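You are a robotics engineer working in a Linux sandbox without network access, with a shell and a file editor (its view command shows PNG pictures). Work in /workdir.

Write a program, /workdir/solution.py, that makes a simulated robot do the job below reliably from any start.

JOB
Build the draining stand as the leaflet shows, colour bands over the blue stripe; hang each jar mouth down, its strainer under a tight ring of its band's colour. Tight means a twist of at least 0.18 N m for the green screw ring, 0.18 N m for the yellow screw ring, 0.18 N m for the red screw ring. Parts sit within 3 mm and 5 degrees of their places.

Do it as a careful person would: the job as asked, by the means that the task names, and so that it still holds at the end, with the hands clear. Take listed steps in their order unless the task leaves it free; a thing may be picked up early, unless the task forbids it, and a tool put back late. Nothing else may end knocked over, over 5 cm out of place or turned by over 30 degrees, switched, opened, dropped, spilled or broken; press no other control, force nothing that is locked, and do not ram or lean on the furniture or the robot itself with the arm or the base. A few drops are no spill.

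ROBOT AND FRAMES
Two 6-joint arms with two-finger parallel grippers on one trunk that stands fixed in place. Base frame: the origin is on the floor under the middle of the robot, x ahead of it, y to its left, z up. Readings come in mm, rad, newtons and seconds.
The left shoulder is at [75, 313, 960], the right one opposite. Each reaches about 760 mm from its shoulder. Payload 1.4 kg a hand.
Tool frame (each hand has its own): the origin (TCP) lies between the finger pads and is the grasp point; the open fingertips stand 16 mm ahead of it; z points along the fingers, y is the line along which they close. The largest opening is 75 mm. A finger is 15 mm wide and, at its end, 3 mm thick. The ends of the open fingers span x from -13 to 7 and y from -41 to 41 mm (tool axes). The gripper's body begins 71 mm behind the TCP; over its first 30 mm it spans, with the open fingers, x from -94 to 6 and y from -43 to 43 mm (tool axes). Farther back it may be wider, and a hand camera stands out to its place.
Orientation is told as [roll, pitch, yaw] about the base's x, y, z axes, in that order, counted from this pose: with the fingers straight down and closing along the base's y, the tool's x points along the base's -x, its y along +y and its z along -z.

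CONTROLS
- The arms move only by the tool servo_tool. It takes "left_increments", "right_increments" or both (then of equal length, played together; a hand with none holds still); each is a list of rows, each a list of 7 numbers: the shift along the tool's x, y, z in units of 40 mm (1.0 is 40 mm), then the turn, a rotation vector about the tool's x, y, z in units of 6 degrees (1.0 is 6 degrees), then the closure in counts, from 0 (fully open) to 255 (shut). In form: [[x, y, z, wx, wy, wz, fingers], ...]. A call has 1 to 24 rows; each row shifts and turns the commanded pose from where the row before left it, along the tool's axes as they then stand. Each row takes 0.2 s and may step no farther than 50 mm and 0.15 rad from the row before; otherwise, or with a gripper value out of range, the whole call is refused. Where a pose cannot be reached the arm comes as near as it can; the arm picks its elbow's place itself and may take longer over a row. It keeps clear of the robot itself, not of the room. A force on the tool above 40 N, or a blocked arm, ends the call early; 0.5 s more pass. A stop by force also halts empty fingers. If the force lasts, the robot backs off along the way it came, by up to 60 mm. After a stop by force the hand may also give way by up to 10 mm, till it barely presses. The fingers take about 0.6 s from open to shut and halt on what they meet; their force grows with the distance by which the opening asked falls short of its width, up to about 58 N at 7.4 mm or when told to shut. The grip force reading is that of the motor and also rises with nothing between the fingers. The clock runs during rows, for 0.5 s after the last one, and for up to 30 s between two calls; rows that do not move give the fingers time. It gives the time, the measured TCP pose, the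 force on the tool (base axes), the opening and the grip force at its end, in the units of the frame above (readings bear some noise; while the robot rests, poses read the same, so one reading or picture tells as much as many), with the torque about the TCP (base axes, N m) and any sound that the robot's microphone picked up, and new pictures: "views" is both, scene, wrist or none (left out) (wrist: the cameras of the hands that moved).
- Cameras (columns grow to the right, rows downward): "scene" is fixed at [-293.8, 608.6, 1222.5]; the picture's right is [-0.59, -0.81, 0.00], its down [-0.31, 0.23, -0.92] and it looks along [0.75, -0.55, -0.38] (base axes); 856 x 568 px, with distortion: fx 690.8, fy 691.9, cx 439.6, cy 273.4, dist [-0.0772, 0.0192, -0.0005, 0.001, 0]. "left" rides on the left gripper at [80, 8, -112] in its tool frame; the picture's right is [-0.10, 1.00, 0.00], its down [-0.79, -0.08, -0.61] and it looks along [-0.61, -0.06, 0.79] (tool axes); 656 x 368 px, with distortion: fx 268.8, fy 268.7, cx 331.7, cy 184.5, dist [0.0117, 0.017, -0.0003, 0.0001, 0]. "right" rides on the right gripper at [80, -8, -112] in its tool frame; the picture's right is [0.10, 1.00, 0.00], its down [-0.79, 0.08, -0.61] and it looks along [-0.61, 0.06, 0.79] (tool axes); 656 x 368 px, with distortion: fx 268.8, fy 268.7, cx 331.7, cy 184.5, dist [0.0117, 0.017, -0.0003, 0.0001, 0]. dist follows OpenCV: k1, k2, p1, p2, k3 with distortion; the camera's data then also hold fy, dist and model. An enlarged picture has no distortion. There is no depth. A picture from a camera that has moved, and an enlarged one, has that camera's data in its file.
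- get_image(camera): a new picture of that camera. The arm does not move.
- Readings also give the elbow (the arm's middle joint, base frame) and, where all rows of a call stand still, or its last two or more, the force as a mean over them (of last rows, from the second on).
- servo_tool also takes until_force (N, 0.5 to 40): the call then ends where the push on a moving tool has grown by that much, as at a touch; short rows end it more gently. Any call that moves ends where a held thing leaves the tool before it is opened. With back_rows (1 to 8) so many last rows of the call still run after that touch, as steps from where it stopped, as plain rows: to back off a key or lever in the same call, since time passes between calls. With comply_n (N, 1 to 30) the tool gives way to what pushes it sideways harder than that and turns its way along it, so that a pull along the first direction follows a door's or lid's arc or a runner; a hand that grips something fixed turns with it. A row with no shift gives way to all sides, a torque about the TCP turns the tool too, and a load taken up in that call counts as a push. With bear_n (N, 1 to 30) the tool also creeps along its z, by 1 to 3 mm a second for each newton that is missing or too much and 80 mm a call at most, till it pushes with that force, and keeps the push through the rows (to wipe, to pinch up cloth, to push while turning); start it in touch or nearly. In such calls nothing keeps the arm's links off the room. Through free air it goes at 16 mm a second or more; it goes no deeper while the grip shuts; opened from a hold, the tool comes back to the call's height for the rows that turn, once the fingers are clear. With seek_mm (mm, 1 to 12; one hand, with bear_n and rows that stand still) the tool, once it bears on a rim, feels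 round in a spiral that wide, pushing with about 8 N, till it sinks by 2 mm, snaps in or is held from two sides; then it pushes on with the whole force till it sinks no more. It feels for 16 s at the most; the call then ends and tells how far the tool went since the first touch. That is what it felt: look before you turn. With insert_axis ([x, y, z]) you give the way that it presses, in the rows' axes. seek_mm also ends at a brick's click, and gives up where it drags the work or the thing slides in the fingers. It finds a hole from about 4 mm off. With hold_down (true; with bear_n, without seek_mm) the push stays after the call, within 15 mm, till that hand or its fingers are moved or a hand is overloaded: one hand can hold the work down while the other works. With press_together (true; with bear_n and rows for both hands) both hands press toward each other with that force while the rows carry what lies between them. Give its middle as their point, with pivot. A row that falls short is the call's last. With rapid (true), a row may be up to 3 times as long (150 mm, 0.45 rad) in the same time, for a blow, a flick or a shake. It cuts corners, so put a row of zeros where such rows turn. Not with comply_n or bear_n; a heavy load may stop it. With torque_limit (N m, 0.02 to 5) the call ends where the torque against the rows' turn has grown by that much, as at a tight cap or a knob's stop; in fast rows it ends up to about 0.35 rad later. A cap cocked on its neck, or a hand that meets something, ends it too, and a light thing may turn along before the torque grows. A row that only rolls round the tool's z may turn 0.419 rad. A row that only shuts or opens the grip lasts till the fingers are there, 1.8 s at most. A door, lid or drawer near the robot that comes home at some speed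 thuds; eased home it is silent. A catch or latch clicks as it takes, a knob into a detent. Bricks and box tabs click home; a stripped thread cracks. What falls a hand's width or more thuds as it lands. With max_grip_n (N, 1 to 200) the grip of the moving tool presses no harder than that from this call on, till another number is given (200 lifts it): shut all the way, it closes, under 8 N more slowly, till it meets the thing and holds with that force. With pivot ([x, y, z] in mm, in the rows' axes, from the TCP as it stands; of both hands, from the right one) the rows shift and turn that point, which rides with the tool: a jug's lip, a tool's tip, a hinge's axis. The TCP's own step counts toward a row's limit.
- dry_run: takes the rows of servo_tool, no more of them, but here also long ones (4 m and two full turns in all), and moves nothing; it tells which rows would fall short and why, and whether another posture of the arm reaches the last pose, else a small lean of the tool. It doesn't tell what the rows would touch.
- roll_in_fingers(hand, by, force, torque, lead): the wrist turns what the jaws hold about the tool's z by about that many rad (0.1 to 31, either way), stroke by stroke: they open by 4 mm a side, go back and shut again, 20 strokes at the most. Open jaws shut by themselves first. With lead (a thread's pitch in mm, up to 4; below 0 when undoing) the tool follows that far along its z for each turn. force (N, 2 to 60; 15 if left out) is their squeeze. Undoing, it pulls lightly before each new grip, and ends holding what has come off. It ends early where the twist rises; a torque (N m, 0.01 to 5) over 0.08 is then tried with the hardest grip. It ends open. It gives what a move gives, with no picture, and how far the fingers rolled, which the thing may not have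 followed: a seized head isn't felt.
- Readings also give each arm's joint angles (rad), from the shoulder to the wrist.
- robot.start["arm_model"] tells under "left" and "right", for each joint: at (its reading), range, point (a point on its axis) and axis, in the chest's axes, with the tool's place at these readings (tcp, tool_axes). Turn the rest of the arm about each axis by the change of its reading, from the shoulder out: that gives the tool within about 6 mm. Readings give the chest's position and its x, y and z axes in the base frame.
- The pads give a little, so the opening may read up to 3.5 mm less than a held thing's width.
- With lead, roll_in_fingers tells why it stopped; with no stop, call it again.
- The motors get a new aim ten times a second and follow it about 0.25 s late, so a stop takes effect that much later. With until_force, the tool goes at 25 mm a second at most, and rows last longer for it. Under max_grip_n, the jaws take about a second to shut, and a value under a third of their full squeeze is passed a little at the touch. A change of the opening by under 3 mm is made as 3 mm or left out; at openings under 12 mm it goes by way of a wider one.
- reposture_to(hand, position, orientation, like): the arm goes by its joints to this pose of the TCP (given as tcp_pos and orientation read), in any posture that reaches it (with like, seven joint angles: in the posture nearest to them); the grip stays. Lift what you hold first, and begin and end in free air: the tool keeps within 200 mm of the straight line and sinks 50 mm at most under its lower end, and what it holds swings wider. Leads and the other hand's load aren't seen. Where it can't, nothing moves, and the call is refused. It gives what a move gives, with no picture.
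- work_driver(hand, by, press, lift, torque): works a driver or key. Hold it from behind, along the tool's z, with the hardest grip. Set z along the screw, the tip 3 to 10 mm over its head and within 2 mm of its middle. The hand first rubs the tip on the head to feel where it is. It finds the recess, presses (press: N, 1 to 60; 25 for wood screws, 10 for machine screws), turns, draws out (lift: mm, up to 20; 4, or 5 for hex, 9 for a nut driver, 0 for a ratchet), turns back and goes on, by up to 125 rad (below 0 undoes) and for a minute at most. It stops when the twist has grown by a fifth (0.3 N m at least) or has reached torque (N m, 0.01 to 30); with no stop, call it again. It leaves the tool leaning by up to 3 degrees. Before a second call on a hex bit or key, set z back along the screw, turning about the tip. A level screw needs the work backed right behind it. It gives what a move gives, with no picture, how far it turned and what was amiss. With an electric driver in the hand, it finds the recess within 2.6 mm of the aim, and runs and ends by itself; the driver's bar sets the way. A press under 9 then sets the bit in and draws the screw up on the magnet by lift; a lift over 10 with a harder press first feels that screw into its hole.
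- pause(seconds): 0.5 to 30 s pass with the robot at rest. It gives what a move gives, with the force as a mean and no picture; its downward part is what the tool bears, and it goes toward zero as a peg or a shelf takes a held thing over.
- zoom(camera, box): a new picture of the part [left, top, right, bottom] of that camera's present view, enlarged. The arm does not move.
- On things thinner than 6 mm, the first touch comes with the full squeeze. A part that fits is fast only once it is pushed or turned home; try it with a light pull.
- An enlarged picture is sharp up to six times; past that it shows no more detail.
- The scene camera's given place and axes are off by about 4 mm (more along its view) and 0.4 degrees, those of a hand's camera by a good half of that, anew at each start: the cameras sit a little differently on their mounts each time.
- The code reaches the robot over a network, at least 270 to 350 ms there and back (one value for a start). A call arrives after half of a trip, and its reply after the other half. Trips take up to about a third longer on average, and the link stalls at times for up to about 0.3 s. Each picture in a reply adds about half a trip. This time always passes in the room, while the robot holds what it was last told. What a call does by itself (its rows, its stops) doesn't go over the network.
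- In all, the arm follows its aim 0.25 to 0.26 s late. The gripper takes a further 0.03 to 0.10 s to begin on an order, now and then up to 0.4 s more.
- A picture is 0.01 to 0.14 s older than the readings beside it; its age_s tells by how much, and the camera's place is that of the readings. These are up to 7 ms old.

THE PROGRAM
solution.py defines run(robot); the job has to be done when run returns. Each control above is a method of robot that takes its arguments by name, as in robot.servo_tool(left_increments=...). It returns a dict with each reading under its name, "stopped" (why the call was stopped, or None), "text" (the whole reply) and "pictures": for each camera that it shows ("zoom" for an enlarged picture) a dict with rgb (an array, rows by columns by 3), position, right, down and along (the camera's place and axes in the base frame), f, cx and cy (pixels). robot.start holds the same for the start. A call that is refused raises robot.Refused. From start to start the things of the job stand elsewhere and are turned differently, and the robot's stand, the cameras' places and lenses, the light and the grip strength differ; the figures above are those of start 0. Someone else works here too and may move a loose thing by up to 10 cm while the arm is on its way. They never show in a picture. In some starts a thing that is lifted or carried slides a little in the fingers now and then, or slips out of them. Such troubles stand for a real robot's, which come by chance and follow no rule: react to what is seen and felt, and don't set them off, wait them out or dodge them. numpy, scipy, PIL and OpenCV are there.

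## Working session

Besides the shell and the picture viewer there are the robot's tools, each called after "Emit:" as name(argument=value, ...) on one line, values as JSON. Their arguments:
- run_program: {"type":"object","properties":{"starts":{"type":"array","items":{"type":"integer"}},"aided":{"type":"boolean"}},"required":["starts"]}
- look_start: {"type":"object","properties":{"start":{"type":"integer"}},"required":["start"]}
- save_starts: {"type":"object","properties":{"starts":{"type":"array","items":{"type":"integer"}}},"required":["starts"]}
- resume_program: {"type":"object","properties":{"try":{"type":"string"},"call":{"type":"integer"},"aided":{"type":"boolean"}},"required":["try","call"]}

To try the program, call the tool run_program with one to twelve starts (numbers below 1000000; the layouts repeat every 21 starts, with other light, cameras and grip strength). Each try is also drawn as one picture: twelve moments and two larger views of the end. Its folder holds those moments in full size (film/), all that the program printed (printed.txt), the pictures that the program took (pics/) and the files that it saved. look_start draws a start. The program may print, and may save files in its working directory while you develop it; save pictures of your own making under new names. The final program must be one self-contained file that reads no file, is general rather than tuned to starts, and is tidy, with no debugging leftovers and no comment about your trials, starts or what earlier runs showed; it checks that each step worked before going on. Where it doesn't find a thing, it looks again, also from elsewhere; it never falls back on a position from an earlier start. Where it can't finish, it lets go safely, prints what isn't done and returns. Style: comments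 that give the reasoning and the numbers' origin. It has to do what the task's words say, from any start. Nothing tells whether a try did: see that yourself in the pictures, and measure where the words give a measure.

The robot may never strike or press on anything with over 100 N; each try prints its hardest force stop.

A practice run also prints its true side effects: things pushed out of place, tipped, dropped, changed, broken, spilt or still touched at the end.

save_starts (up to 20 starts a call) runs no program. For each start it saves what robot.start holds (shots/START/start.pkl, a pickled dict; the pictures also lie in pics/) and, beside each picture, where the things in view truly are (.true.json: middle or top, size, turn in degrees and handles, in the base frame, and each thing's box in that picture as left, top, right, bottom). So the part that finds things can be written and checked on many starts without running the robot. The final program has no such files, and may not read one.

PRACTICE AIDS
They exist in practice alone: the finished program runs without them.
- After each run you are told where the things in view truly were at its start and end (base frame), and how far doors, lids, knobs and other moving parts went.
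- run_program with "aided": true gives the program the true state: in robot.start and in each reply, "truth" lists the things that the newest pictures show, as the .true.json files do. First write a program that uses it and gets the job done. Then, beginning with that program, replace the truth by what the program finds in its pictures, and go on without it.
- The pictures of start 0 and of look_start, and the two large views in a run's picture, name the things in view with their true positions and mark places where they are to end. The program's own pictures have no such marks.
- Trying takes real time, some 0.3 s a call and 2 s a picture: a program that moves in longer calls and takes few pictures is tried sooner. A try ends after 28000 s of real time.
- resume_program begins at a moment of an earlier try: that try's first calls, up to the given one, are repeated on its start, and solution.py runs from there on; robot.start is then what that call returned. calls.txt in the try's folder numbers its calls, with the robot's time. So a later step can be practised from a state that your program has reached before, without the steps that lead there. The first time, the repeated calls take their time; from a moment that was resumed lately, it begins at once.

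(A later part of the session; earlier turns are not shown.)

```bash
cd /workdir/dev; cat src/10_geometry.py src/20_kinematics.py src/30_shapes.py
```

```text
import itertools

import cv2
import numpy as np
from scipy.sparse.csgraph import dijkstra
from scipy.spatial import ConvexHull
from scipy.spatial.transform import Rotation

cv2.setNumThreads(1)

# ----------------------------------------------------------------------------------------------------------------
# Geometry. Lengths are mm and angles rad. A pose is a 4 x 4 matrix; most helpers take stacks of them as well.
# ----------------------------------------------------------------------------------------------------------------

DEG = np.pi / 180
X, Y, UP = np.eye(3)
DOWN = np.diag([-1.0, 1.0, -1.0])  # the tool's axes at orientation [0, 0, 0]


def norm(v):
    return np.sqrt((np.asarray(v, float) ** 2).sum(-1))


def unit(v):
    return v / (norm(v)[..., None] + 1e-12)


def cross(a, b):
    a, b = np.asarray(a), np.asarray(b)
    return a[..., [1, 2, 0]] * b[..., [2, 0, 1]] - a[..., [2, 0, 1]] * b[..., [1, 2, 0]]


def pose(place=(0, 0, 0), axes=np.eye(3)):
    place = np.asarray(place, float)
    T = np.zeros(np.broadcast_shapes(place.shape[:-1], axes.shape[:-2]) + (4, 4))
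    T[..., :3, :3], T[..., :3, 3], T[..., 3, 3] = axes, place, 1
    return T


def turn(axis, angle):
    """The pose that turns about axis 0, 1 or 2."""
    angle = np.asarray(angle, float)
    i, j = (axis + 1) % 3, (axis + 2) % 3
    T = np.zeros(angle.shape + (4, 4))
    T[..., axis, axis] = T[..., 3, 3] = 1
    T[..., i, i] = T[..., j, j] = np.cos(angle)
    T[..., j, i], T[..., i, j] = np.sin(angle), -np.sin(angle)
    return T


def rotation(vector):
    return Rotation.from_rotvec(vector).as_matrix()


def rotation_vector(R):
    return Rotation.from_matrix(R).as_rotvec()


def inverse(T):
    R = np.swapaxes(T[..., :3, :3], -1, -2)
    return pose(-(R @ T[..., :3, 3:])[..., 0], R)


def carry(T, points):
    """Points (n x 3) given in the frame T, told in the frame that T is given in."""
    return points @ np.swapaxes(T[..., :3, :3], -1, -2) + T[..., None, :3, 3]


def local(T, points):
    """The reverse of carry, for one pose."""
    return (points - T[:3, 3]) @ T[:3, :3]


def shifted(T, by):
    T = T.copy()
    T[..., :3, 3] += by
    return T


def nudged(T, change):
    """T shifted by change[:3] and turned about its own origin by change[3:], both in the outer axes."""
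    return pose(T[..., :3, 3] + change[..., :3], rotation(change[..., 3:]) @ T[..., :3, :3])


def difference(A, B):
    """The change that takes A to B."""
    turned = rotation_vector(B[..., :3, :3] @ np.swapaxes(A[..., :3, :3], -1, -2))
    return np.concatenate([B[..., :3, 3] - A[..., :3, 3], turned], -1)


def angle_between(a, b):
    return np.arctan2(norm(cross(a, b)), (a * b).sum(-1))


def swung(T, axis):
    """T turned about its origin by the least angle that lays its z along the given axis."""
    return nudged(T, np.r_[0, 0, 0, unit(cross(T[:3, 2], axis)) * angle_between(T[:3, 2], axis)])


def grid(*values):
    """All combinations of the values, as one flat array for each."""
    return [g.ravel() for g in np.meshgrid(*[np.asarray(v, float) for v in values], indexing="ij")]


# ----------------------------------------------------------------------------------------------------------------
# The arm in closed form. The lengths and ranges are those of robot.start["arm_model"]; the six angles are counted
# so that both arms share one formula (all zero: upper arm, forearm and tool point straight up).
# ----------------------------------------------------------------------------------------------------------------

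HANDS = ("left", "right")
FOOT = {"left": np.array([60.0, 300.0, 960.0]), "right": np.array([60.0, -300.0, 960.0])}
SHOULDER, UPPER_ARM, FOREARM, WRIST, TOOL = (20, 0, 0), 264.0, (-60, 0, 245), 74.0, (44, 0, 166.3)
# The ranges, less a margin. The elbow stays 20 degrees short of stretched, where it would lose its hold on the reach.
LOWEST = np.array([-120, -85, 34, -85, -82, -115]) * DEG
HIGHEST = np.array([120, 115, 170, 85, 82, 115]) * DEG


def links(angles):
    """The frames of upper arm, forearm, wrist and tool, from the arm's foot."""
    a = np.moveaxis(angles, -1, 0)
    upper = turn(2, a[0]) @ pose(SHOULDER) @ turn(1, a[1])
    fore = upper @ pose(UPPER_ARM * UP) @ turn(1, a[2])
    wrist = fore @ pose(FOREARM) @ turn(1, a[3])
    return upper, fore, wrist, wrist @ pose(WRIST * UP) @ turn(0, a[4]) @ turn(2, a[5]) @ pose(TOOL)


def solve_angles(T):
    """The elbow-up angles that put the tool at T (from the foot); not-a-number where it is out of reach."""
    centre = T[..., :3, 3] - T[..., :3, :3] @ np.array(TOOL)
    heading = np.arctan2(centre[..., 1], centre[..., 0])
    M = turn(2, -heading) @ T
    pitch = np.arctan2(M[..., 0, 2], M[..., 2, 2]) % (2 * np.pi)
    out = norm(centre[..., :2]) - SHOULDER[0] - WRIST * np.sin(pitch)
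    up = centre[..., 2] - WRIST * np.cos(pitch)
    fore = norm(FOREARM)
    cosine = (out ** 2 + up ** 2 - UPPER_ARM ** 2 - fore ** 2) / (2 * UPPER_ARM * fore)
    bend = np.arccos(np.where(np.abs(cosine) < 1, cosine, np.nan))
    lift = np.arctan2(out, up) - np.arctan2(fore * np.sin(bend), UPPER_ARM + fore * cosine)
    elbow = bend + np.arctan2(-FOREARM[0], FOREARM[2])
    return np.stack([heading, lift, elbow, pitch - lift - elbow, -np.arcsin(np.clip(M[..., 1, 2], -1, 1)),
                     np.arctan2(M[..., 1, 0], M[..., 1, 1])], -1)


def leeway(angles):
    """How far the angles keep from the ends of their ranges (rad); below zero where they can't be taken."""
    return np.nan_to_num(np.minimum(angles - LOWEST, HIGHEST - angles).min(-1), nan=-9.0)


def levers(angles):
    """The lever (m) that the hand's weight has about each joint."""
    upper, fore, wrist, tool = links(angles)
    hand = carry(tool, np.array([[-40.0, 0, -120]]))[..., 0, :]
    joints = [(upper, 1), (fore, 1), (wrist, 1), (wrist @ pose(WRIST * UP), 0)]
    arms = [cross(F[..., :3, k], hand - F[..., :3, 3])[..., 2] / -1000 for F, k in joints]
    return np.stack([0 * arms[0], *arms, 0 * arms[0]], -1)


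def read_pose(reply, hand):
    return pose(reply[hand + "_tcp_pos"], Rotation.from_euler("xyz", reply[hand + "_orientation"]).as_matrix() @ DOWN)


def read_angles(reply, hand):
    return solve_angles(shifted(read_pose(reply, hand), -FOOT[hand]))


# ----------------------------------------------------------------------------------------------------------------
# Shapes. One model of each part serves to find it, to tell what it hides and to keep clear of it. The outer sizes
# are the parts' own; the finer ones (chamfers, slots, necks) were measured in enlarged pictures.
# ----------------------------------------------------------------------------------------------------------------

TABLE = 735.0  # height of the table top; the calibration puts the arms' feet where this holds
BOARD = 10.0  # thickness of the two blue boards
SOCKET_X, SOCKET_TOP, SOCKET_FLOOR, DISH_FLOOR = 124.0, 23.0, 4.5, 3.0
LEG_HALF, LEG_SHOULDER = 40.5, 26.5  # from the leg's middle to its ends, and to the shoulder that bears the bar
BAR_HALF = 4.0
BAR_HEIGHT = SOCKET_FLOOR + LEG_HALF + LEG_SHOULDER + BAR_HALF  # of its middle, in the finished stand
HOLES, BANDS = (-74.0, 0.0, 74.0), ("green", "yellow", "red")  # the holes' places along the bar; the bands' colours
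JAR_HALF, JAR_RADIUS, JAR_SHOULDER, NECK_RADIUS = 51.0, 28.0, 33.0, 19.0
STRAINER_HALF, FLANGE = 6.5, 2.0
RING_HALF, RING_LIP = 8.0, 3.0
MESH_TOP = JAR_HALF + FLANGE  # heights over a jar's middle: of its strainer's top, and of its tight ring's middle
RING_HOME = MESH_TOP + RING_LIP - RING_HALF


class Convex:
    """A convex body, less the convex holes that are cut through it."""

    def __init__(self, corners, holes=()):
        self.corners = np.asarray(corners, float)
        planes = np.unique(ConvexHull(self.corners).equations.round(6), axis=0)
        self.normals, self.offsets, self.holes = planes[:, :3].T, planes[:, 3], holes

    def distance(self, points):
        """Below zero inside; outside it is never more than the true distance."""
        d = (points @ self.normals + self.offsets).max(-1)
        for hole in self.holes:
            d = np.maximum(d, -hole.distance(points))
        return d

    def span(self, eye, rays):
        """Where the lines eye + t * rays enter and leave the body."""
        slope = rays @ self.normals
        t = -(eye @ self.normals + self.offsets) / np.where(np.abs(slope) < 1e-9, 1e-9, slope)
        return np.where(slope < -1e-9, t, -1e9).max(-1), np.where(slope >= -1e-9, t, 1e9).min(-1)

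    def hides(self, eye, points, skin):
        """Whether more than skin mm of the body lie between the eye and each point."""
        length = norm(points - eye)
        rays = (points - eye) / length[:, None]
        enter, leave = self.span(eye, rays)
        enter, leave = np.maximum(enter, 0), np.minimum(leave, length)
        depth = leave - enter
        for hole in self.holes:
            a, b = hole.span(eye, rays)
            depth -= np.maximum(np.minimum(b, leave) - np.maximum(a, enter), 0)
        return depth > skin


def box(a, b, z0, z1, x=0.0, y=0.0, holes=()):
    return Convex(list(itertools.product((x - a, x + a), (y - b, y + b), (z0, z1))), holes)


def drum(radius, z0, z1, x=0.0, holes=()):
    return Convex(np.vstack([circle(radius, z, 20, x)[:, :3] for z in (z0, z1)]), holes)


def line(a, b, step=5.0, margin=1.5):
    """Points along an edge, each followed by the edge's direction."""
    a, b = np.array(a, float), np.array(b, float)
    length = norm(b - a)
    count = max(1, round((length - 2 * margin) / step))
    along = margin + (np.arange(count) + 0.5) / count * (length - 2 * margin)
    return np.c_[a + along[:, None] * unit(b - a), np.tile(unit(b - a), (count, 1))]


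def rectangle(a, b, z, x=0.0, y=0.0, **spacing):
    corners = [(x - a, y - b, z), (x + a, y - b, z), (x + a, y + b, z), (x - a, y + b, z)]
    return np.vstack([line(p, q, **spacing) for p, q in zip(corners, corners[1:] + corners[:1])])


def uprights(a, b, z0, z1, x=0.0, **spacing):
    return np.vstack([line((x + i * a, j * b, z0), (x + i * a, j * b, z1), **spacing) for i in (-1, 1) for j in (-1, 1)])


def circle(radius, z, count=32, x=0.0):
    a = np.arange(count) * 2 * np.pi / count
    return np.c_[x + radius * np.cos(a), radius * np.sin(a), z + 0 * a, -np.sin(a), np.cos(a), 0 * a]


class Rest:
    """One way to lie: turned by so many quarter turns about x or y, with the origin at this height. level is the
    height at which its cross-section is easiest to see, and it looks the same again after a spin of period.
    risk is the cost of putting a part down that way."""

    def __init__(self, about, quarters, height, level, period, risk=np.inf):
        self.pose = shifted(turn(about, quarters * np.pi / 2), height * UP)
        self.level, self.period, self.risk = level, period * DEG, risk


class Shape:
    """bodies: its solid. edges: its sharp edges. sides: (radius, z0, z1) of its round walls, whose outline depends
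    on where the eye is. rests: the ways in which it can lie on a level top, the usual one first. coloured, opaque:
    how many of the bodies, if not all, show its colour, and hide its own far edges."""

    def __init__(self, bodies, edges=(), sides=(), rests=(), coloured=None, opaque=None):
        self.bodies, self.sides, self.rests = bodies, sides, rests
        self.coloured, self.opaque = bodies[:coloured], bodies[:opaque]
        self.edges = np.vstack([np.zeros((0, 6)), *edges])
        self.corners = np.vstack([body.corners for body in bodies])
        self.radius = norm(self.corners).max()
        self.round = bool(sides)

    def distance(self, points):
        return np.min([body.distance(points) for body in self.bodies], axis=0)

    def hides(self, eye, points, skin=0.8):
        return np.any([body.hides(eye, points, skin) for body in self.bodies], axis=0)

    def filling(self):
        """Points some 12 mm apart that stand for the solid when it is carried."""
        low, high = self.corners.min(0), self.corners.max(0)
        points = np.c_[tuple(grid(*[np.linspace(a, b, 2 + int((b - a) / 14)) for a, b in zip(low, high)]))]
        return np.vstack([self.corners[::2], points[np.abs(self.distance(points) + 1) < 3]])

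    def outline(self, eye):
        edges = [self.edges]
        for radius, z0, z1 in self.sides:
            if norm(eye[:2]) > 1.1 * radius:
                for a in np.arctan2(eye[1], eye[0]) + np.array([-1, 1]) * np.arccos(radius / norm(eye[:2])):
                    x, y = radius * np.cos(a), radius * np.sin(a)
                    edges.append(line((x, y, z0), (x, y, z1), step=max(2.0, (z1 - z0) / 14), margin=0.5))
        return np.vstack(edges)


ENDS = (-SOCKET_X, SOCKET_X)
LEAFLET = np.array([(x, y, z) for x in (-210, 210) for y, z in ((-96, 6), (51.5, 263.5), (-40, 6))])
# A jar is clear, with walls 2.5 mm thick. Its inner edges show best, and its colour only within them.
JAR_INSIDE, JAR_NECK = drum(25.8, -48.5, 30.5), drum(NECK_RADIUS, 30, JAR_HALF)
JAR_BODY = drum(JAR_RADIUS, -JAR_HALF, JAR_SHOULDER)
JAR_RIMS = [circle(r, z) for r, z in ((JAR_RADIUS, -JAR_HALF), (25.4, -48), (25.4, 30), (JAR_RADIUS, JAR_SHOULDER))]
JAR_WALLS = [(JAR_RADIUS, -JAR_HALF, JAR_SHOULDER), (25.4, -48, 30)]
RING_RIMS = [(14.8, RING_HALF), (22.2, RING_HALF), (23.2, -RING_HALF)]
STANDING, LYING = Rest(0, 0, JAR_HALF, 45, 0, 0), Rest(0, 1, JAR_RADIUS, JAR_RADIUS, 360, 1)
SHAPES = {
    "trunk": Shape([box(215, 450, 0, 895, -85), drum(60, 0, 2000)]),  # the robot's own platform and mast
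    "board": Shape(
        [box(135, 150, BOARD - 1.5, BOARD), box(135, 150, 0, BOARD)], [rectangle(135, 150, BOARD, step=10, margin=5)],
        rests=[Rest(0, 0, 0, 9.5, 180)], coloured=1),
    "leaflet": Shape(  # an A3 card that leans back by 30 degrees on a prop
        [Convex(LEAFLET), Convex([(x, y, z) for x in (-208, 208) for y, z in ((-80, 0), (96, 0), (56, 255))])],
        [line(*LEAFLET[list(ends)], step=12) for ends in ((0, 3), (0, 1), (3, 4), (1, 4))],
        rests=[Rest(2, -1.5, 0, 6.5, 90)], coloured=1),  # it faces the robot
    "holder": Shape([box(11, 30.5, -LEG_HALF, 12 - LEG_HALF)]),  # these two are told in the frame of the part on them
    "trestles": Shape([box(4, 37, -20, -BAR_HALF, x) for x in (-106, 106)]),
    "unknown": Shape([box(500, 900, 0, 80, 630)]),  # where things may stand that haven't been seen
    "cloth": Shape([box(105, 52, 0, 55)], rests=[Rest(0, 0, 0, 15, 180)]),
    "dish": Shape(
        [box(141, 54, 0, 13.7, holes=[box(136.7, 49.7, DISH_FLOOR, 99)])]
        + [box(10.3, 30.3, 0, SOCKET_TOP, x, holes=[box(6.4, 26.4, DISH_FLOOR, 99, x)]) for x in ENDS],
        [rectangle(a, b, z, step=7, margin=10) for a, b, z in ((141, 54, 13.7), (136.7, 49.7, 13.7), (141, 54, 0))]
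        + [rectangle(a, b, SOCKET_TOP, x, step=3, margin=2) for x in ENDS for a, b in ((10.3, 30.3), (6.4, 26.4))],
        rests=[Rest(0, 0, 0, 2.5, 180)]),
    "leg": Shape(
        [box(5, 25, -LEG_HALF, LEG_SHOULDER), box(5, 14, LEG_SHOULDER, 37.5), box(3.5, 12, 37.5, LEG_HALF)],
        [uprights(5, 25, -LEG_HALF, LEG_SHOULDER, step=4), uprights(5, 14, LEG_SHOULDER, 37.5, step=3, margin=1),
         rectangle(3.5, 12, LEG_HALF, step=3), rectangle(5, 25, -LEG_HALF, step=3)]
        + [rectangle(5, 5.5, LEG_SHOULDER, y=y, step=3) for y in (-19.5, 19.5)],
        rests=[Rest(0, 0, LEG_HALF, 45, 180, 1.5), Rest(1, 1, 5, 9, 360, 0), Rest(0, 1, 25, 30, 360)]),
    "bar": Shape(
        [box(138, 37, -BAR_HALF, BAR_HALF, holes=[drum(24.6, -99, 99, x) for x in HOLES]
             + [box(5.7, 14.8, -99, 99, x) for x in ENDS])],
        [rectangle(138, 37, z, step=7) for z in (-BAR_HALF, BAR_HALF)]
        + [circle(24.5, BAR_HALF, 28, x) for x in HOLES]
        + [rectangle(5.7, 14.8, BAR_HALF, x, step=3) for x in ENDS],
        rests=[Rest(0, 0, 20, 23, 180), Rest(0, 0, BAR_HALF, 7, 180, 0)]),  # it comes on trestles, 16 mm high
    "ring": Shape(
        [drum(23, -RING_HALF, 5.5, holes=[drum(19.5, -9, 5)]), drum(21.8, 5, RING_HALF, holes=[drum(14.7, 4, 9)])],
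        [circle(r, z) for r, z in RING_RIMS + [(19.7, -RING_HALF)]],
        [(23.2, -RING_HALF, 5)], [Rest(0, 0, RING_HALF, 14, 0, 0), Rest(0, 2, RING_HALF, 2, 0), Rest(0, 1, 23, 38, 360)]),
    "strainer": Shape(
        [drum(19, STRAINER_HALF - FLANGE, STRAINER_HALF), drum(15.9, -5.2, STRAINER_HALF - FLANGE),
         drum(14.5, -STRAINER_HALF, 0)],
        [circle(19.3, STRAINER_HALF), circle(19.3, STRAINER_HALF - FLANGE), circle(14, STRAINER_HALF),
         circle(14.7, -STRAINER_HALF)], [(15.9, -5, 4)],
        [Rest(0, 0, STRAINER_HALF, 12, 0, 0), Rest(0, 2, STRAINER_HALF, 1.5, 0)],
        coloured=1),  # the plug mirrors whatever it stands on
    "jar": Shape(
        [JAR_INSIDE, JAR_NECK, JAR_BODY],
        JAR_RIMS + [circle(NECK_RADIUS, JAR_HALF), circle(17.1, JAR_HALF), circle(17, 30, 20)],
        JAR_WALLS + [(NECK_RADIUS, JAR_SHOULDER + 2, JAR_HALF)],
        [STANDING, LYING, Rest(0, 2, JAR_HALF, 57, 0)], coloured=2, opaque=0),
    "capped jar": Shape(
        [drum(23, RING_HOME - 8, RING_HOME + 5.5), drum(21.8, RING_HOME + 5, RING_HOME + 8), JAR_BODY, JAR_NECK],
        JAR_RIMS + [circle(r, RING_HOME + z) for r, z in RING_RIMS],
        JAR_WALLS + [(23.2, RING_HOME - 8, RING_HOME + 5)],
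        [STANDING, LYING, Rest(0, 2, RING_HOME + RING_HALF, 57, 0)], coloured=2, opaque=2),
}

# The hand, in the tool's frame. A finger is a plate with a straight front edge (x = 7) and a back edge that flares
# toward the root; it thickens from 3 mm at the tip. Each row holds z, the back edge's x and the thickness.
FINGER = np.array([(17, -2, 3), (10, -8, 3.2), (2, -14, 3.6), (-8, -23, 6), (-18, -33, 9), (-30, -47, 13),
                   (-39, -68, 16), (-46, -97, 19), (-60, -97, 20)])
WIDEST = 75.0


def finger_balls():
    balls = []
    for z, back, thick in FINGER[:-1]:
        r = thick / 2
        for x in np.linspace(back + r, 7 - r, 2 + int((7 - back - 2 * r) / max(2.2 * r, 6))):
            balls.append((x, r, z - r * (z > 16), r + 0.3))
    return np.array(balls)


FINGER_BALLS = finger_balls()
HAND_BALLS = np.array(
    [(x, y, -68, 15) for x in (-82, -57, -32, -7) for y in (-32, 0, 32)]  # the plate that the fingers run on
    + [(-88, 0, -92, 17), (-44, 0, -98, 33), (-44, 0, -132, 33), (-44, 0, -166, 36)]  # the motors behind it
    + [(x, 0, -120, 8) for x in (-5, 12, 29, 46, 63)] + [(89, -5, -120, 18), (89, 5, -120, 18)])  # stick and camera
LINK_BALLS = (np.array([(0, 0, z, 45) for z in (-5, 60, 130, 200, 264)]),
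              np.array([(-60, 0, z, 38) for z in (50, 105, 160, 215)]),
              np.array([(0, 0, 0, 40), (-35, 0, 25, 38), (-55, 0, 64, 36), (-82, 0, 64, 36)]))


def hand_balls(tools, widths):
    """Centres and radii of balls that fill the hand, for tool poses with their openings."""
    balls = np.vstack([FINGER_BALLS, FINGER_BALLS * [1, -1, 1, 1], HAND_BALLS])
    sides = np.repeat([0.5, -0.5, 0], [len(FINGER_BALLS), len(FINGER_BALLS), len(HAND_BALLS)])
    apart = np.asarray(widths)[..., None] * tools[..., :3, 1]
    return carry(tools, balls[:, :3]) + sides[:, None] * apart[..., None, :], balls[:, 3]


def hand_shape(width, spare):
    """What of the hand its own camera can see, grown by spare mm."""
    bodies = [box(55 + spare, 62 + spare, -110, -50 + spare, -45)]
    for side, rows in itertools.product((-1, 1), (FINGER[:6], FINGER[5:])):
        bodies.append(Convex([(x, side * (width / 2 + y), z + spare * (z > 16)) for z, back, thick in rows
                              for x in (back - spare, 7 + spare) for y in (-spare / 3, thick + spare)]))
    return Shape(bodies)
```

```bash
cd /workdir/dev; cat src/40_arm.py src/50_pictures.py src/60_estimate.py
```

```text
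# ----------------------------------------------------------------------------------------------------------------
# Where the hands truly are. The readings come from the motors, so they miss the joints' zero errors, how the arm
# stands on its foot, how it bends under its own weight and the play in its gears. The pictures tell these.
# ----------------------------------------------------------------------------------------------------------------

ZEROS, STAND, MOUNT, BEND = slice(0, 6), slice(6, 12), slice(12, 18), slice(18, 24)
# What to expect of them, and within how much: the hand is 2 to 6 degrees and some mm off, the camera's mount 2 mm
# and 0.2 degrees. The bend is in rad for each metre of the hand's lever; light wrists give most.
USUAL_ERRORS = np.r_[np.zeros(18), np.array([0, 1.6, -0.6, 4.7, 8.5, 0]) * DEG]
ERROR_SPREAD = np.r_[np.array([0.7, 1, 1, 3, 2.5, 4]) * DEG, 10, 6, 8, np.array([0.4, 1.2, 0.3]) * DEG,
                     2.2, 2.2, 2.2, [0.25 * DEG] * 3, np.array([0.01, 0.6, 0.7, 1, 2.5, 0.01]) * DEG]
PLAY = np.array([0.1, 0.02, 0.02, 0.0, 0.05, 0.05]) * DEG  # how far each link trails its motor
STICKING = np.array([0.12, 0.25, 0.1, 0.1, 0.14, 0.13]) * DEG  # how far each motor trails its aim
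STIFFNESS = np.array([80, 90, 90, 9, 10, 10.0])  # N m for each rad by which a motor is kept from its aim
WOBBLE_SPREAD = np.r_[[0.6] * 3, [0.12 * DEG] * 3]  # what all of this leaves unexplained in any one posture


class Arm:
    """What is known of one arm: its errors, what it was last told and what it last read."""

    def __init__(self, hand, start):
        self.hand, self.errors = hand, USUAL_ERRORS.copy()
        self.angles = read_angles(start, hand)
        self.aim = self.angles.copy()
        self.closure, self.width = 0.0, start[hand + "_grip_width"]
        self.first_picture = start["pictures"][hand]
        self.lens = inverse(read_pose(start, hand)) @ camera_pose(self.first_picture)
        self.held, self.held_width = None, 0.0
        self.white = np.zeros(3)
        self.wobble = np.zeros(6)
        self.force, self.torque = np.zeros(3), np.zeros(3)

    def frames(self, angles, errors=None):
        """Where the links truly are at these readings."""
        e = self.errors if errors is None else errors
        foot = nudged(pose(FOOT[self.hand]), e[..., STAND])
        return [foot @ F for F in links(angles + e[..., ZEROS] + e[..., BEND] * levers(angles))]

    def tool_at(self, angles):
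        return self.frames(angles)[3]

    def angles_for(self, T):
        """The readings at which the tool truly is at T."""
        foot = nudged(pose(FOOT[self.hand]), self.errors[STAND])
        angles = solve_angles(inverse(foot) @ T) - self.errors[ZEROS]
        return angles - self.errors[BEND] * levers(angles)

    def link_angles(self):
        """The readings, less the play: a link trails its motor on the side away from where the motor pulls."""
        return self.angles - PLAY * np.tanh((self.aim - self.angles) / 0.002)

    def tool(self):
        return nudged(self.tool_at(self.link_angles()), self.wobble)

    def holding(self):
        """Whether the fingers are shut on the width that they should be; their pads give by up to 3.5 mm."""
        return self.closure == 255 and self.held_width - 4.5 < self.width < self.held_width + 3

    def balls(self, angles, width, loaded=False):
        """Centres and radii of balls that fill the arm, from the shoulder out, then its hand and what that holds."""
        *frames, tool = self.frames(angles)
        sets = [(carry(F, balls[:, :3]), balls[:, 3]) for F, balls in zip(frames, LINK_BALLS)] + [hand_balls(tool, width)]
        if loaded and self.held:
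            points = carry(self.held.pose, self.held.shape.filling())
            sets.append((carry(tool, points), np.ones(len(points))))
        return np.concatenate([centres for centres, _ in sets], -2), np.concatenate([radii for _, radii in sets])


def lead_for(angles, force):
    """How far beyond the angles the aims must lie for the tool to push with this force (N) and no other."""
    ahead = links(angles[..., None, :] + 1e-3 * np.eye(6))[3][..., :3, 3] - links(angles)[3][..., None, :3, 3]
    return ahead @ force / STIFFNESS


class Stance:
    """An arm at the moment of a picture, with the wobble that it had just then."""

    def __init__(self, arm):
        self.arm, self.angles, self.width = arm, arm.link_angles(), arm.width
        self.wobble = np.zeros(6)
        self.balls = arm.balls(self.angles, self.width)
        self.own_hand = hand_shape(self.width, 3.0)
        self.update()

    def update(self):
        """Works out the tool's pose, and how it changes with the arm's errors and the wobble."""
        step = 1e-5
        errors = self.arm.errors + np.vstack([np.zeros(len(ERROR_SPREAD)), step * np.eye(len(ERROR_SPREAD))])
        tools = nudged(self.arm.frames(self.angles, errors)[3], self.wobble)
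        cameras = tools @ self.arm.lens @ nudged(np.eye(4), errors[:, MOUNT])
        self.tool, self.camera = tools[0], cameras[0]
        self.tool_slope = np.c_[difference(tools[0], tools[1:]).T / step, np.eye(6)]
        self.camera_slope = np.c_[difference(cameras[0], cameras[1:]).T / step,
                                  moved_to(self.camera[:3, 3] - self.tool[:3, 3])]


def moved_to(lever):
    """Turns a small change of pose at one point of a body into that at the point lever away from it."""
    M = np.eye(6)
    M[:3, 3:] = cross(np.eye(3), lever).T
    return M


def camera_pose(picture):
    axes = Rotation.from_matrix(np.array([picture["right"], picture["down"], picture["along"]]).T).as_matrix()
    return pose(picture["position"], axes)


# ----------------------------------------------------------------------------------------------------------------
# Pictures.
# ----------------------------------------------------------------------------------------------------------------


def ramp(value, zero, one):
    return np.clip((value - zero) / (one - zero), 0, 1)


def tints(rgb):
    """Brightness, warmth (red over blue) and greenness, as logarithms, so that shade changes only the first."""
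    r, g, b = np.moveaxis(np.log(rgb.astype(np.float32) + 4), -1, 0)
    return np.stack([np.maximum(np.maximum(r, g), b), r - b, g - (r + b) / 2], -1)


def white_of(pictures):
    """A camera's tints for white, from the brightest nearly colourless pixels: dish, leaflet and walls."""
    t = np.vstack([tints(cv2.resize(p["rgb"], None, fx=0.25, fy=0.25, interpolation=cv2.INTER_AREA)).reshape(-1, 3)
                   for p in pictures])
    t = t[(np.abs(t[:, 1] - 0.07) < 0.27) & (np.abs(t[:, 2]) < 0.12)]
    return np.median(t[t[:, 0] > np.percentile(t[:, 0], 85)], 0)


# How well a pixel fits each colour, from its brightness v, warmth w and greenness g against white. The limits lie
# half way between the materials: (w, g) is about (0.45, 0.05) for the table, (0.8, 0.16) for the wooden parts,
# (-0.23, 0.04) for the boards, (-0.1, 0.11) for the jars and (-0.05, -0.01) for the strainers' steel.
COLOURS = {
    "lit": lambda v, w, g: np.maximum(ramp(v, -1.6, -1.25), ramp(np.hypot(w, 2 * g), 0.5, 0.8) * ramp(v, -2.2, -1.8)),
    "table": lambda v, w, g: ramp(w, 0.18, 0.28) * ramp(w, 0.72, 0.62) * ramp(np.abs(g - 0.05), 0.07, 0.045),
    "blue": lambda v, w, g: ramp(w, -0.08, -0.16) * ramp(g, 0.085, 0.06),
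    "white": lambda v, w, g: ramp(np.abs(w - 0.03), 0.19, 0.1) * ramp(np.abs(g), 0.065, 0.035) * ramp(v, -1.1, -0.7),
    "steel": lambda v, w, g: ramp(np.abs(w + 0.02), 0.15, 0.09) * ramp(g, 0.028, 0.008) * ramp(g, -0.08, -0.05),
    "jade": lambda v, w, g: ramp(g - 0.2 * np.maximum(w, 0), 0.05, 0.08) * ramp(w, 0.35, 0.25) * ramp(g, 0.3, 0.22),
    "wood": lambda v, w, g: ramp(w, 0.5, 0.68) * ramp(g, 0.085, 0.125) * ramp(g - 0.27 * w, 0.03, -0.02),
    "green": lambda v, w, g: ramp(g - 0.25 * np.maximum(w, 0), 0.22, 0.4) * ramp(w, 0.6, 0.4),
    "yellow": lambda v, w, g: ramp(w, 0.6, 0.9) * ramp(g - 0.25 * w, 0.0, 0.07),
    "red": lambda v, w, g: ramp(g, -0.1, -0.3),
}


class View:
    """One picture, with both arms as they stood when it was taken."""

    def __init__(self, picture, hand, stances):
        self.stances, self.stance = stances, stances[hand]
        self.other = stances[HANDS[1 - HANDS.index(hand)]]
        self.image = cv2.GaussianBlur(picture["rgb"], (0, 0), 0.7)
        self.size = np.array(self.image.shape[1::-1])
        self.focal = np.array([picture["f"], picture.get("fy", picture["f"])])
        self.centre = np.array([picture["cx"], picture["cy"]])
        self.lens = picture.get("dist", np.zeros(5))
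        self.maps = {}

    @property
    def camera(self):
        return self.stance.camera

    def project(self, points):
        p = local(self.camera, points)
        x, y = np.moveaxis(p[..., :2] / np.maximum(p[..., 2:], 1), -1, 0)
        k1, k2, p1, p2 = self.lens[:4]
        r2 = np.minimum(x * x + y * y, 4)
        k = 1 + k1 * r2 + k2 * r2 * r2
        return np.stack([x * k + 2 * p1 * x * y + p2 * (r2 + 2 * x * x),
                         y * k + 2 * p2 * x * y + p1 * (r2 + 2 * y * y)], -1) * self.focal + self.centre

    def within(self, pixels, border=3):
        return ((pixels > border) & (pixels < self.size - 1 - border)).all(-1)

    def colour(self, name):
        if name not in self.maps:
            t = tints(cv2.GaussianBlur(self.image, (0, 0), 0.7)) - self.stance.arm.white.astype(np.float32)
            v, w, g = np.moveaxis(t, -1, 0)
            shade = 1 - 0.35 * np.clip(v, -1.5, 0)  # the cameras' tone curve makes colours stronger in the shade
            fit = COLOURS[name](v, w / shade, g / shade)
            self.maps[name] = (fit * (self.past_hands() if name == "lit" else self.colour("lit"))).astype(np.uint8)
        return self.maps[name]

    def past_hands(self):
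        """A mask that is 255 where neither hand nor arm covers the picture."""
        mask = np.full(self.image.shape[:2], 255, np.uint8)
        for body in self.stance.own_hand.bodies:
            self.blank(mask, carry(self.stance.tool, body.corners))
        centres, radii = self.other.balls
        depths = local(self.camera, centres)[:, 2]
        for pixel, depth, radius in zip(self.project(centres), depths, radii):
            if depth > 60 and np.abs(pixel).max() < 1e4:
                cv2.circle(mask, pixel.astype(int).tolist(), int(self.focal[0] * (radius + 2) / depth), 0, -1)
        return mask

    def blank(self, mask, corners):
        if local(self.camera, corners)[:, 2].min() > -60:
            pixels = np.clip(self.project(corners), -1e4, 1e4)
            cv2.fillConvexPoly(mask, cv2.convexHull(pixels.astype(np.int32)), 0)

    def sample(self, pixels, colour=None, screens=()):
        """The picture, or how well it fits a colour (0 to 1), at an array of pixels. Where one of the screens shows,
        nothing fits."""
        source = self.image if colour is None else self.colour(colour)
        for screen in screens:
            source = source.copy()
            self.blank(source, carry(screen.pose, screen.shape.corners))
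        values = cv2.remap(source, pixels.astype(np.float32), None, cv2.INTER_LINEAR, borderMode=cv2.BORDER_REPLICATE)
        return values / np.float32(1 if colour is None else 255)

    def hands_hide(self, points):
        eye = self.camera[:3, 3]
        tool = self.stance.tool
        return self.stance.own_hand.hides(local(tool, eye), local(tool, points), 0.1) | behind(self.other.balls, eye, points)


def behind(balls, eye, points):
    centres, radii = balls
    length = norm(points - eye)[:, None]
    along = (points - eye) / length @ (centres - eye).T
    aside = norm(centres - eye) ** 2 - along ** 2
    return ((aside < (radii + 3) ** 2) & (along > 0) & (along < length + 5)).any(1)


class Thing:
    """A thing on the table or in a hand. Its pose is told in the base frame, or in the tool's frame of its holder."""

    def __init__(self, kind, T, colour=None, holder=None):
        self.kind, self.pose, self.colour, self.holder = kind, T, colour, holder
        self.base = None  # the dish or jar that it has been fitted to, and that takes it along

    @property
    def shape(self):
        return SHAPES[self.kind]

    def copy(self):
        return Thing(self.kind, self.pose, self.colour, self.holder)

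    def seen_from(self, view):
        return self.pose if self.holder is None else view.stances[self.holder.hand].tool @ self.pose

    def place(self):
        return self.pose if self.holder is None else self.holder.tool() @ self.pose

    def distance(self, points):
        return self.shape.distance(local(self.place(), points))


def hidden_by(things, view, points):
    """Which points lie behind one of the things or behind a hand."""
    eye = view.camera[:3, 3]
    hidden = view.hands_hide(points)
    length = norm(points - eye)
    rays = (points - eye) / length[:, None]
    for thing in things:
        T = thing.seen_from(view)
        along = np.clip(rays @ (T[:3, 3] - eye), 0, length)
        near = ~hidden & (norm(eye + along[:, None] * rays - T[:3, 3]) < thing.shape.radius)
        if near.any():
            hidden[near] = thing.shape.hides(local(T, eye), local(T, points[near]), 1.5)
    return hidden


class Sighting:
    """The edges of one thing that one view should show, and where it does show them."""

    def __init__(self, view, thing, others):
        self.view, self.thing = view, thing
        T = thing.seen_from(view)
        eye = local(T, view.camera[:3, 3])
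        edges = thing.shape.outline(eye)
        edges = edges[view.within(view.project(carry(T, edges[:, :3])))]
        # A point is on the outline where the sight line just beside it misses the thing; that tells its inner side.
        self.side = np.zeros(len(edges))
        if len(edges):
            points = edges[:, :3]
            beside = unit(cross(points - eye, edges[:, 3:])) * 1.2
            hits = [np.any([body.hides(eye, 2 * (points + k * beside) - eye, 0) for body in thing.shape.coloured], 0)
                    for k in (1, -1)]
            keep = ~hidden_by([other for other in others if other is not thing], view, carry(T, points))
            for body in thing.shape.opaque:
                keep &= ~body.hides(eye, points, 0.8)
            edges, self.side = edges[keep], (1.0 * hits[0] - hits[1])[keep]
        self.edges = edges
        self.weight = np.zeros(len(edges))

    def locate(self):
        """The points in the base frame and in the picture, and the picture's direction across each edge."""
        T = self.thing.seen_from(self.view)
        points, along = carry(T, self.edges[:, :3]), self.edges[:, 3:] @ T[:3, :3].T
        beside = unit(cross(points - self.view.camera[:3, 3], along))
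        pixels, ahead, across = self.view.project(np.stack([points, points + 0.1 * along, points + 0.1 * beside]))
        tangent = unit(ahead - pixels)
        normal = np.c_[-tangent[:, 1], tangent[:, 0]]
        scale = 10 * ((across - pixels) * normal).sum(1)
        return points, pixels, normal * np.sign(scale)[:, None], beside * np.abs(scale)[:, None]

    def axes(self):
        """Turns a change of the thing's pose, which for a held thing is told in the tool's axes, into the base's."""
        holder = self.thing.holder
        return np.kron(np.eye(2), self.view.stances[holder.hand].tool[:3, :3] if holder else np.eye(3))

    def search(self, reach, by_colour):
        """Looks up to reach mm across each edge: for where the thing's colour ends, or else for any sharp step."""
        _, pixels, normal, slope = self.locate()
        self.reach = reach = max(3.0 if by_colour else 2.0, reach * np.median(norm(slope)))
        step = max(0.5, reach / 12)
        offsets = np.arange(-reach - 2 * step, reach + 2.1 * step, step)
        track = pixels[:, None] + normal[:, None] * offsets[:, None]
        if by_colour:
            fit = self.view.sample(track, self.thing.colour) - 0.5 * self.view.sample(track, "lit")
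            gain = np.cumsum(fit * -self.side[:, None], 1)
            gain -= 0.02 * np.abs(offsets) / step
            best = np.clip(gain.argmax(1), 1, len(offsets) - 2)
            rows = np.arange(len(best))
            clear = np.minimum(gain[rows, best] - gain[rows, np.maximum(best - 3, 0)],
                               gain[rows, best] - gain[rows, np.minimum(best + 3, len(offsets) - 1)])
            found, self.weight = offsets[best] + step / 2, ramp(clear, 0.15, 0.6) * np.abs(self.side)
        else:
            tangent = np.c_[-normal[:, 1], normal[:, 0]][:, None]
            profile = sum(self.view.sample(track + k * tangent) for k in (-1.5, 0, 1.5)) / 3
            slope = norm(profile[:, 2:] - profile[:, :-2]) / (2 * step)
            left, middle, right = slope[:, :-2], slope[:, 1:-1], slope[:, 2:]
            merit = ((middle >= left) & (middle >= right)) * np.sqrt(middle) * np.exp(-(offsets[2:-2] / reach) ** 2)
            at = np.arange(len(merit)), merit.argmax(1)
            bend = np.minimum(left[at] - 2 * middle[at] + right[at], -1e-6)
            found = offsets[2:-2][at[1]] + step * np.clip(0.5 * (left[at] - right[at]) / bend, -0.5, 0.5)
            self.weight = ramp(middle[at], 2.5, 8) * (merit[at] > 0)
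        self.targets = pixels + normal * found[:, None]

    def equations(self, share, doubt):
        """Normal equations for a change of the thing's pose against the camera. Points that are off by more than
        this share of the reach count less and less; doubt is the error that all the points may have in common."""
        tolerance = share * self.reach
        points, pixels, normal, slope = self.locate()
        miss = ((self.targets - pixels) * normal).sum(1)
        rows = np.c_[slope, cross(points - self.thing.seen_from(self.view)[:3, 3], slope)]
        weight = self.weight / (1 + (miss / tolerance) ** 2) ** 2 / (2 * tolerance) ** 2
        H = rows.T @ (rows * weight[:, None])
        # Distance shows only in the apparent size, and the model's size is true to some 0.3 mm.
        sight = np.r_[points.mean(0) - self.view.camera[:3, 3], 0, 0, 0] * 0.3 / self.thing.shape.radius
        damp = np.linalg.inv(np.eye(6) + H @ (np.diag(doubt ** 2) + np.outer(sight, sight)))
        return damp @ H, damp @ (rows.T @ (weight * miss))

    def steps(self, uncertainty, reach=30):
        """How sharply the picture changes at each of some places across each edge, and by how many of these places
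        the edge shifts with a change of the thing's pose."""
        points, pixels, normal, slope = self.locate()
        rows = np.c_[slope, cross(points - self.thing.seen_from(self.view)[:3, 3], slope)] @ self.axes()
        step = max(0.8, np.median(norm(rows * uncertainty)) / 9)
        profile = self.view.sample(pixels[:, None] + normal[:, None] * step * np.arange(-reach - 1, reach + 2)[:, None])
        return np.sqrt(ramp(norm(profile[:, 2:] - profile[:, :-2]), 4, 90)).astype(np.float32), rows / step

    def misses(self):
        _, pixels, normal, _ = self.locate()
        return np.where(self.weight > 0.3, np.abs(((self.targets - pixels) * normal).sum(1)), 99)

    def contrast(self):
        """For each point of the outline, how much more of the thing's colour lies just inside than just outside."""
        _, pixels, normal, slope = self.locate()
        inward = normal * (self.side * np.clip(2 * norm(slope), 2, 8))[:, None]
        track = np.stack([pixels + inward, pixels - inward], 1)
        colour, lit = self.view.sample(track, self.thing.colour), self.view.sample(track, "lit")
        return (colour[:, 0] - colour[:, 1])[(self.side != 0) & (lit[:, 0] > 0.5)]


# ----------------------------------------------------------------------------------------------------------------
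# One joint estimate of both arms' errors and of all the things' poses, with its covariance.
# ----------------------------------------------------------------------------------------------------------------


def spread(shift, height, tilt, spin):
    """How uncertain a pose is: sideways and in height (mm), in tilt and about the upright (degrees)."""
    return np.array([shift, shift, height, tilt * DEG, tilt * DEG, spin * DEG])


MODEL_DOUBT = spread(0.15, 0.15, 0.1, 0.1)  # a model's edges are no truer than this, however many are seen


def sightings(views, things, others):
    found = []
    for view, thing in itertools.product(views, things):
        centre = local(view.camera, thing.seen_from(view)[:3, 3])
        edge = np.abs(centre[:2] / max(centre[2], 1) * view.focal + view.centre - view.size / 2) - view.size / 2
        if centre[2] > 0 and edge.max() * centre[2] / view.focal[0] < 2 * thing.shape.radius:
            found.append(Sighting(view, thing, others))
    return [s for s in found if len(s.edges) >= 6]


def searches(views, things, others, rounds):
    """Looks for the things' edges again and again. Each round is (reach in mm, whether to go by colour)."""
    for number, (reach, by_colour) in enumerate(rounds):
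        if number % 2 == 0:
            seen = sightings(views, things, others)
        for sighting in seen:
            sighting.search(reach, by_colour)
        yield seen


class Estimate:
    def __init__(self, arms):
        self.arms, self.things = arms, []
        self.covariance = np.diag(np.tile(ERROR_SPREAD, 2) ** 2)
        self.head_start = np.concatenate([arms[hand].errors - USUAL_ERRORS for hand in HANDS])

    def block(self, owner):
        size = len(ERROR_SPREAD)
        if isinstance(owner, Arm):
            return HANDS.index(owner.hand) * size + np.arange(size)
        return 2 * size + 6 * self.things.index(owner) + np.arange(6)

    def all(self, kind):
        return [thing for thing in self.things if thing.kind == kind]

    def add(self, thing, uncertainty):
        """Takes a thing in, or starts afresh with one that has been moved."""
        if thing not in self.things:
            self.things.append(thing)
            self.covariance = np.pad(self.covariance, (0, 6))
        block = self.block(thing)
        self.covariance[block, :] = self.covariance[:, block] = 0
        self.loosen(thing, uncertainty)

    def loosen(self, owner, uncertainty):
        block = self.block(owner)
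        self.covariance[block, block] += uncertainty ** 2

    def remove(self, thing):
        block = self.block(thing)
        self.covariance = np.delete(np.delete(self.covariance, block, 0), block, 1)
        self.things.remove(thing)

    def adjust(self, views, rounds):
        """Fits everything to what the views show. rounds yields, one after the other, lists of their sightings."""
        stances = list({id(s): s for view in views for s in view.stances.values()}.values())
        kept = len(self.covariance)
        prior = np.zeros((kept + 6 * len(stances),) * 2)
        prior[:kept, :kept] = np.linalg.inv(self.covariance)
        prior[kept:, kept:] = np.diag(np.tile(WOBBLE_SPREAD, len(stances)) ** -2.0)
        offset = np.concatenate([np.zeros(kept)] + [s.wobble for s in stances])
        offset[:len(self.head_start)], self.head_start = self.head_start, ()
        columns = {id(s): np.r_[self.block(s.arm), kept + 6 * i + np.arange(6)] for i, s in enumerate(stances)}
        H = prior
        for stance in stances:
            stance.update()
        for seen in rounds:
            for share in (1 / 2, 1 / 3):
                H, pull = prior.copy(), -prior @ offset
                for sighting in seen:
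                    slope = self.slope(sighting, columns, len(prior))
                    used = np.flatnonzero(slope.any(0))
                    H6, pull6 = sighting.equations(share, MODEL_DOUBT)
                    H[np.ix_(used, used)] += slope[:, used].T @ H6 @ slope[:, used]
                    pull[used] += slope[:, used].T @ pull6
                change = np.linalg.solve(H, pull)
                offset += change
                for arm in self.arms.values():
                    arm.errors = arm.errors + change[self.block(arm)]
                for thing in self.things:
                    thing.pose = nudged(thing.pose, change[self.block(thing)])
                for stance in stances:
                    stance.wobble = offset[columns[id(stance)][-6:]]
                    stance.update()
        self.covariance = np.linalg.inv(H)[:kept, :kept]

    def slope(self, sighting, columns, size):
        """How the thing moves against the camera with each unknown."""
        view, thing = sighting.view, sighting.thing
        centre = thing.seen_from(view)[:3, 3]
        slope = np.zeros((6, size))
        slope[:, columns[id(view.stance)]] = -moved_to(centre - view.stance.camera[:3, 3]) @ view.stance.camera_slope
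        slope[:, self.block(thing)] = sighting.axes()
        if thing.holder:
            stance = view.stances[thing.holder.hand]
            slope[:, columns[id(stance)]] += moved_to(centre - stance.tool[:3, 3]) @ stance.tool_slope
        slope[np.abs(slope) < 1e-7] = 0
        return slope
```

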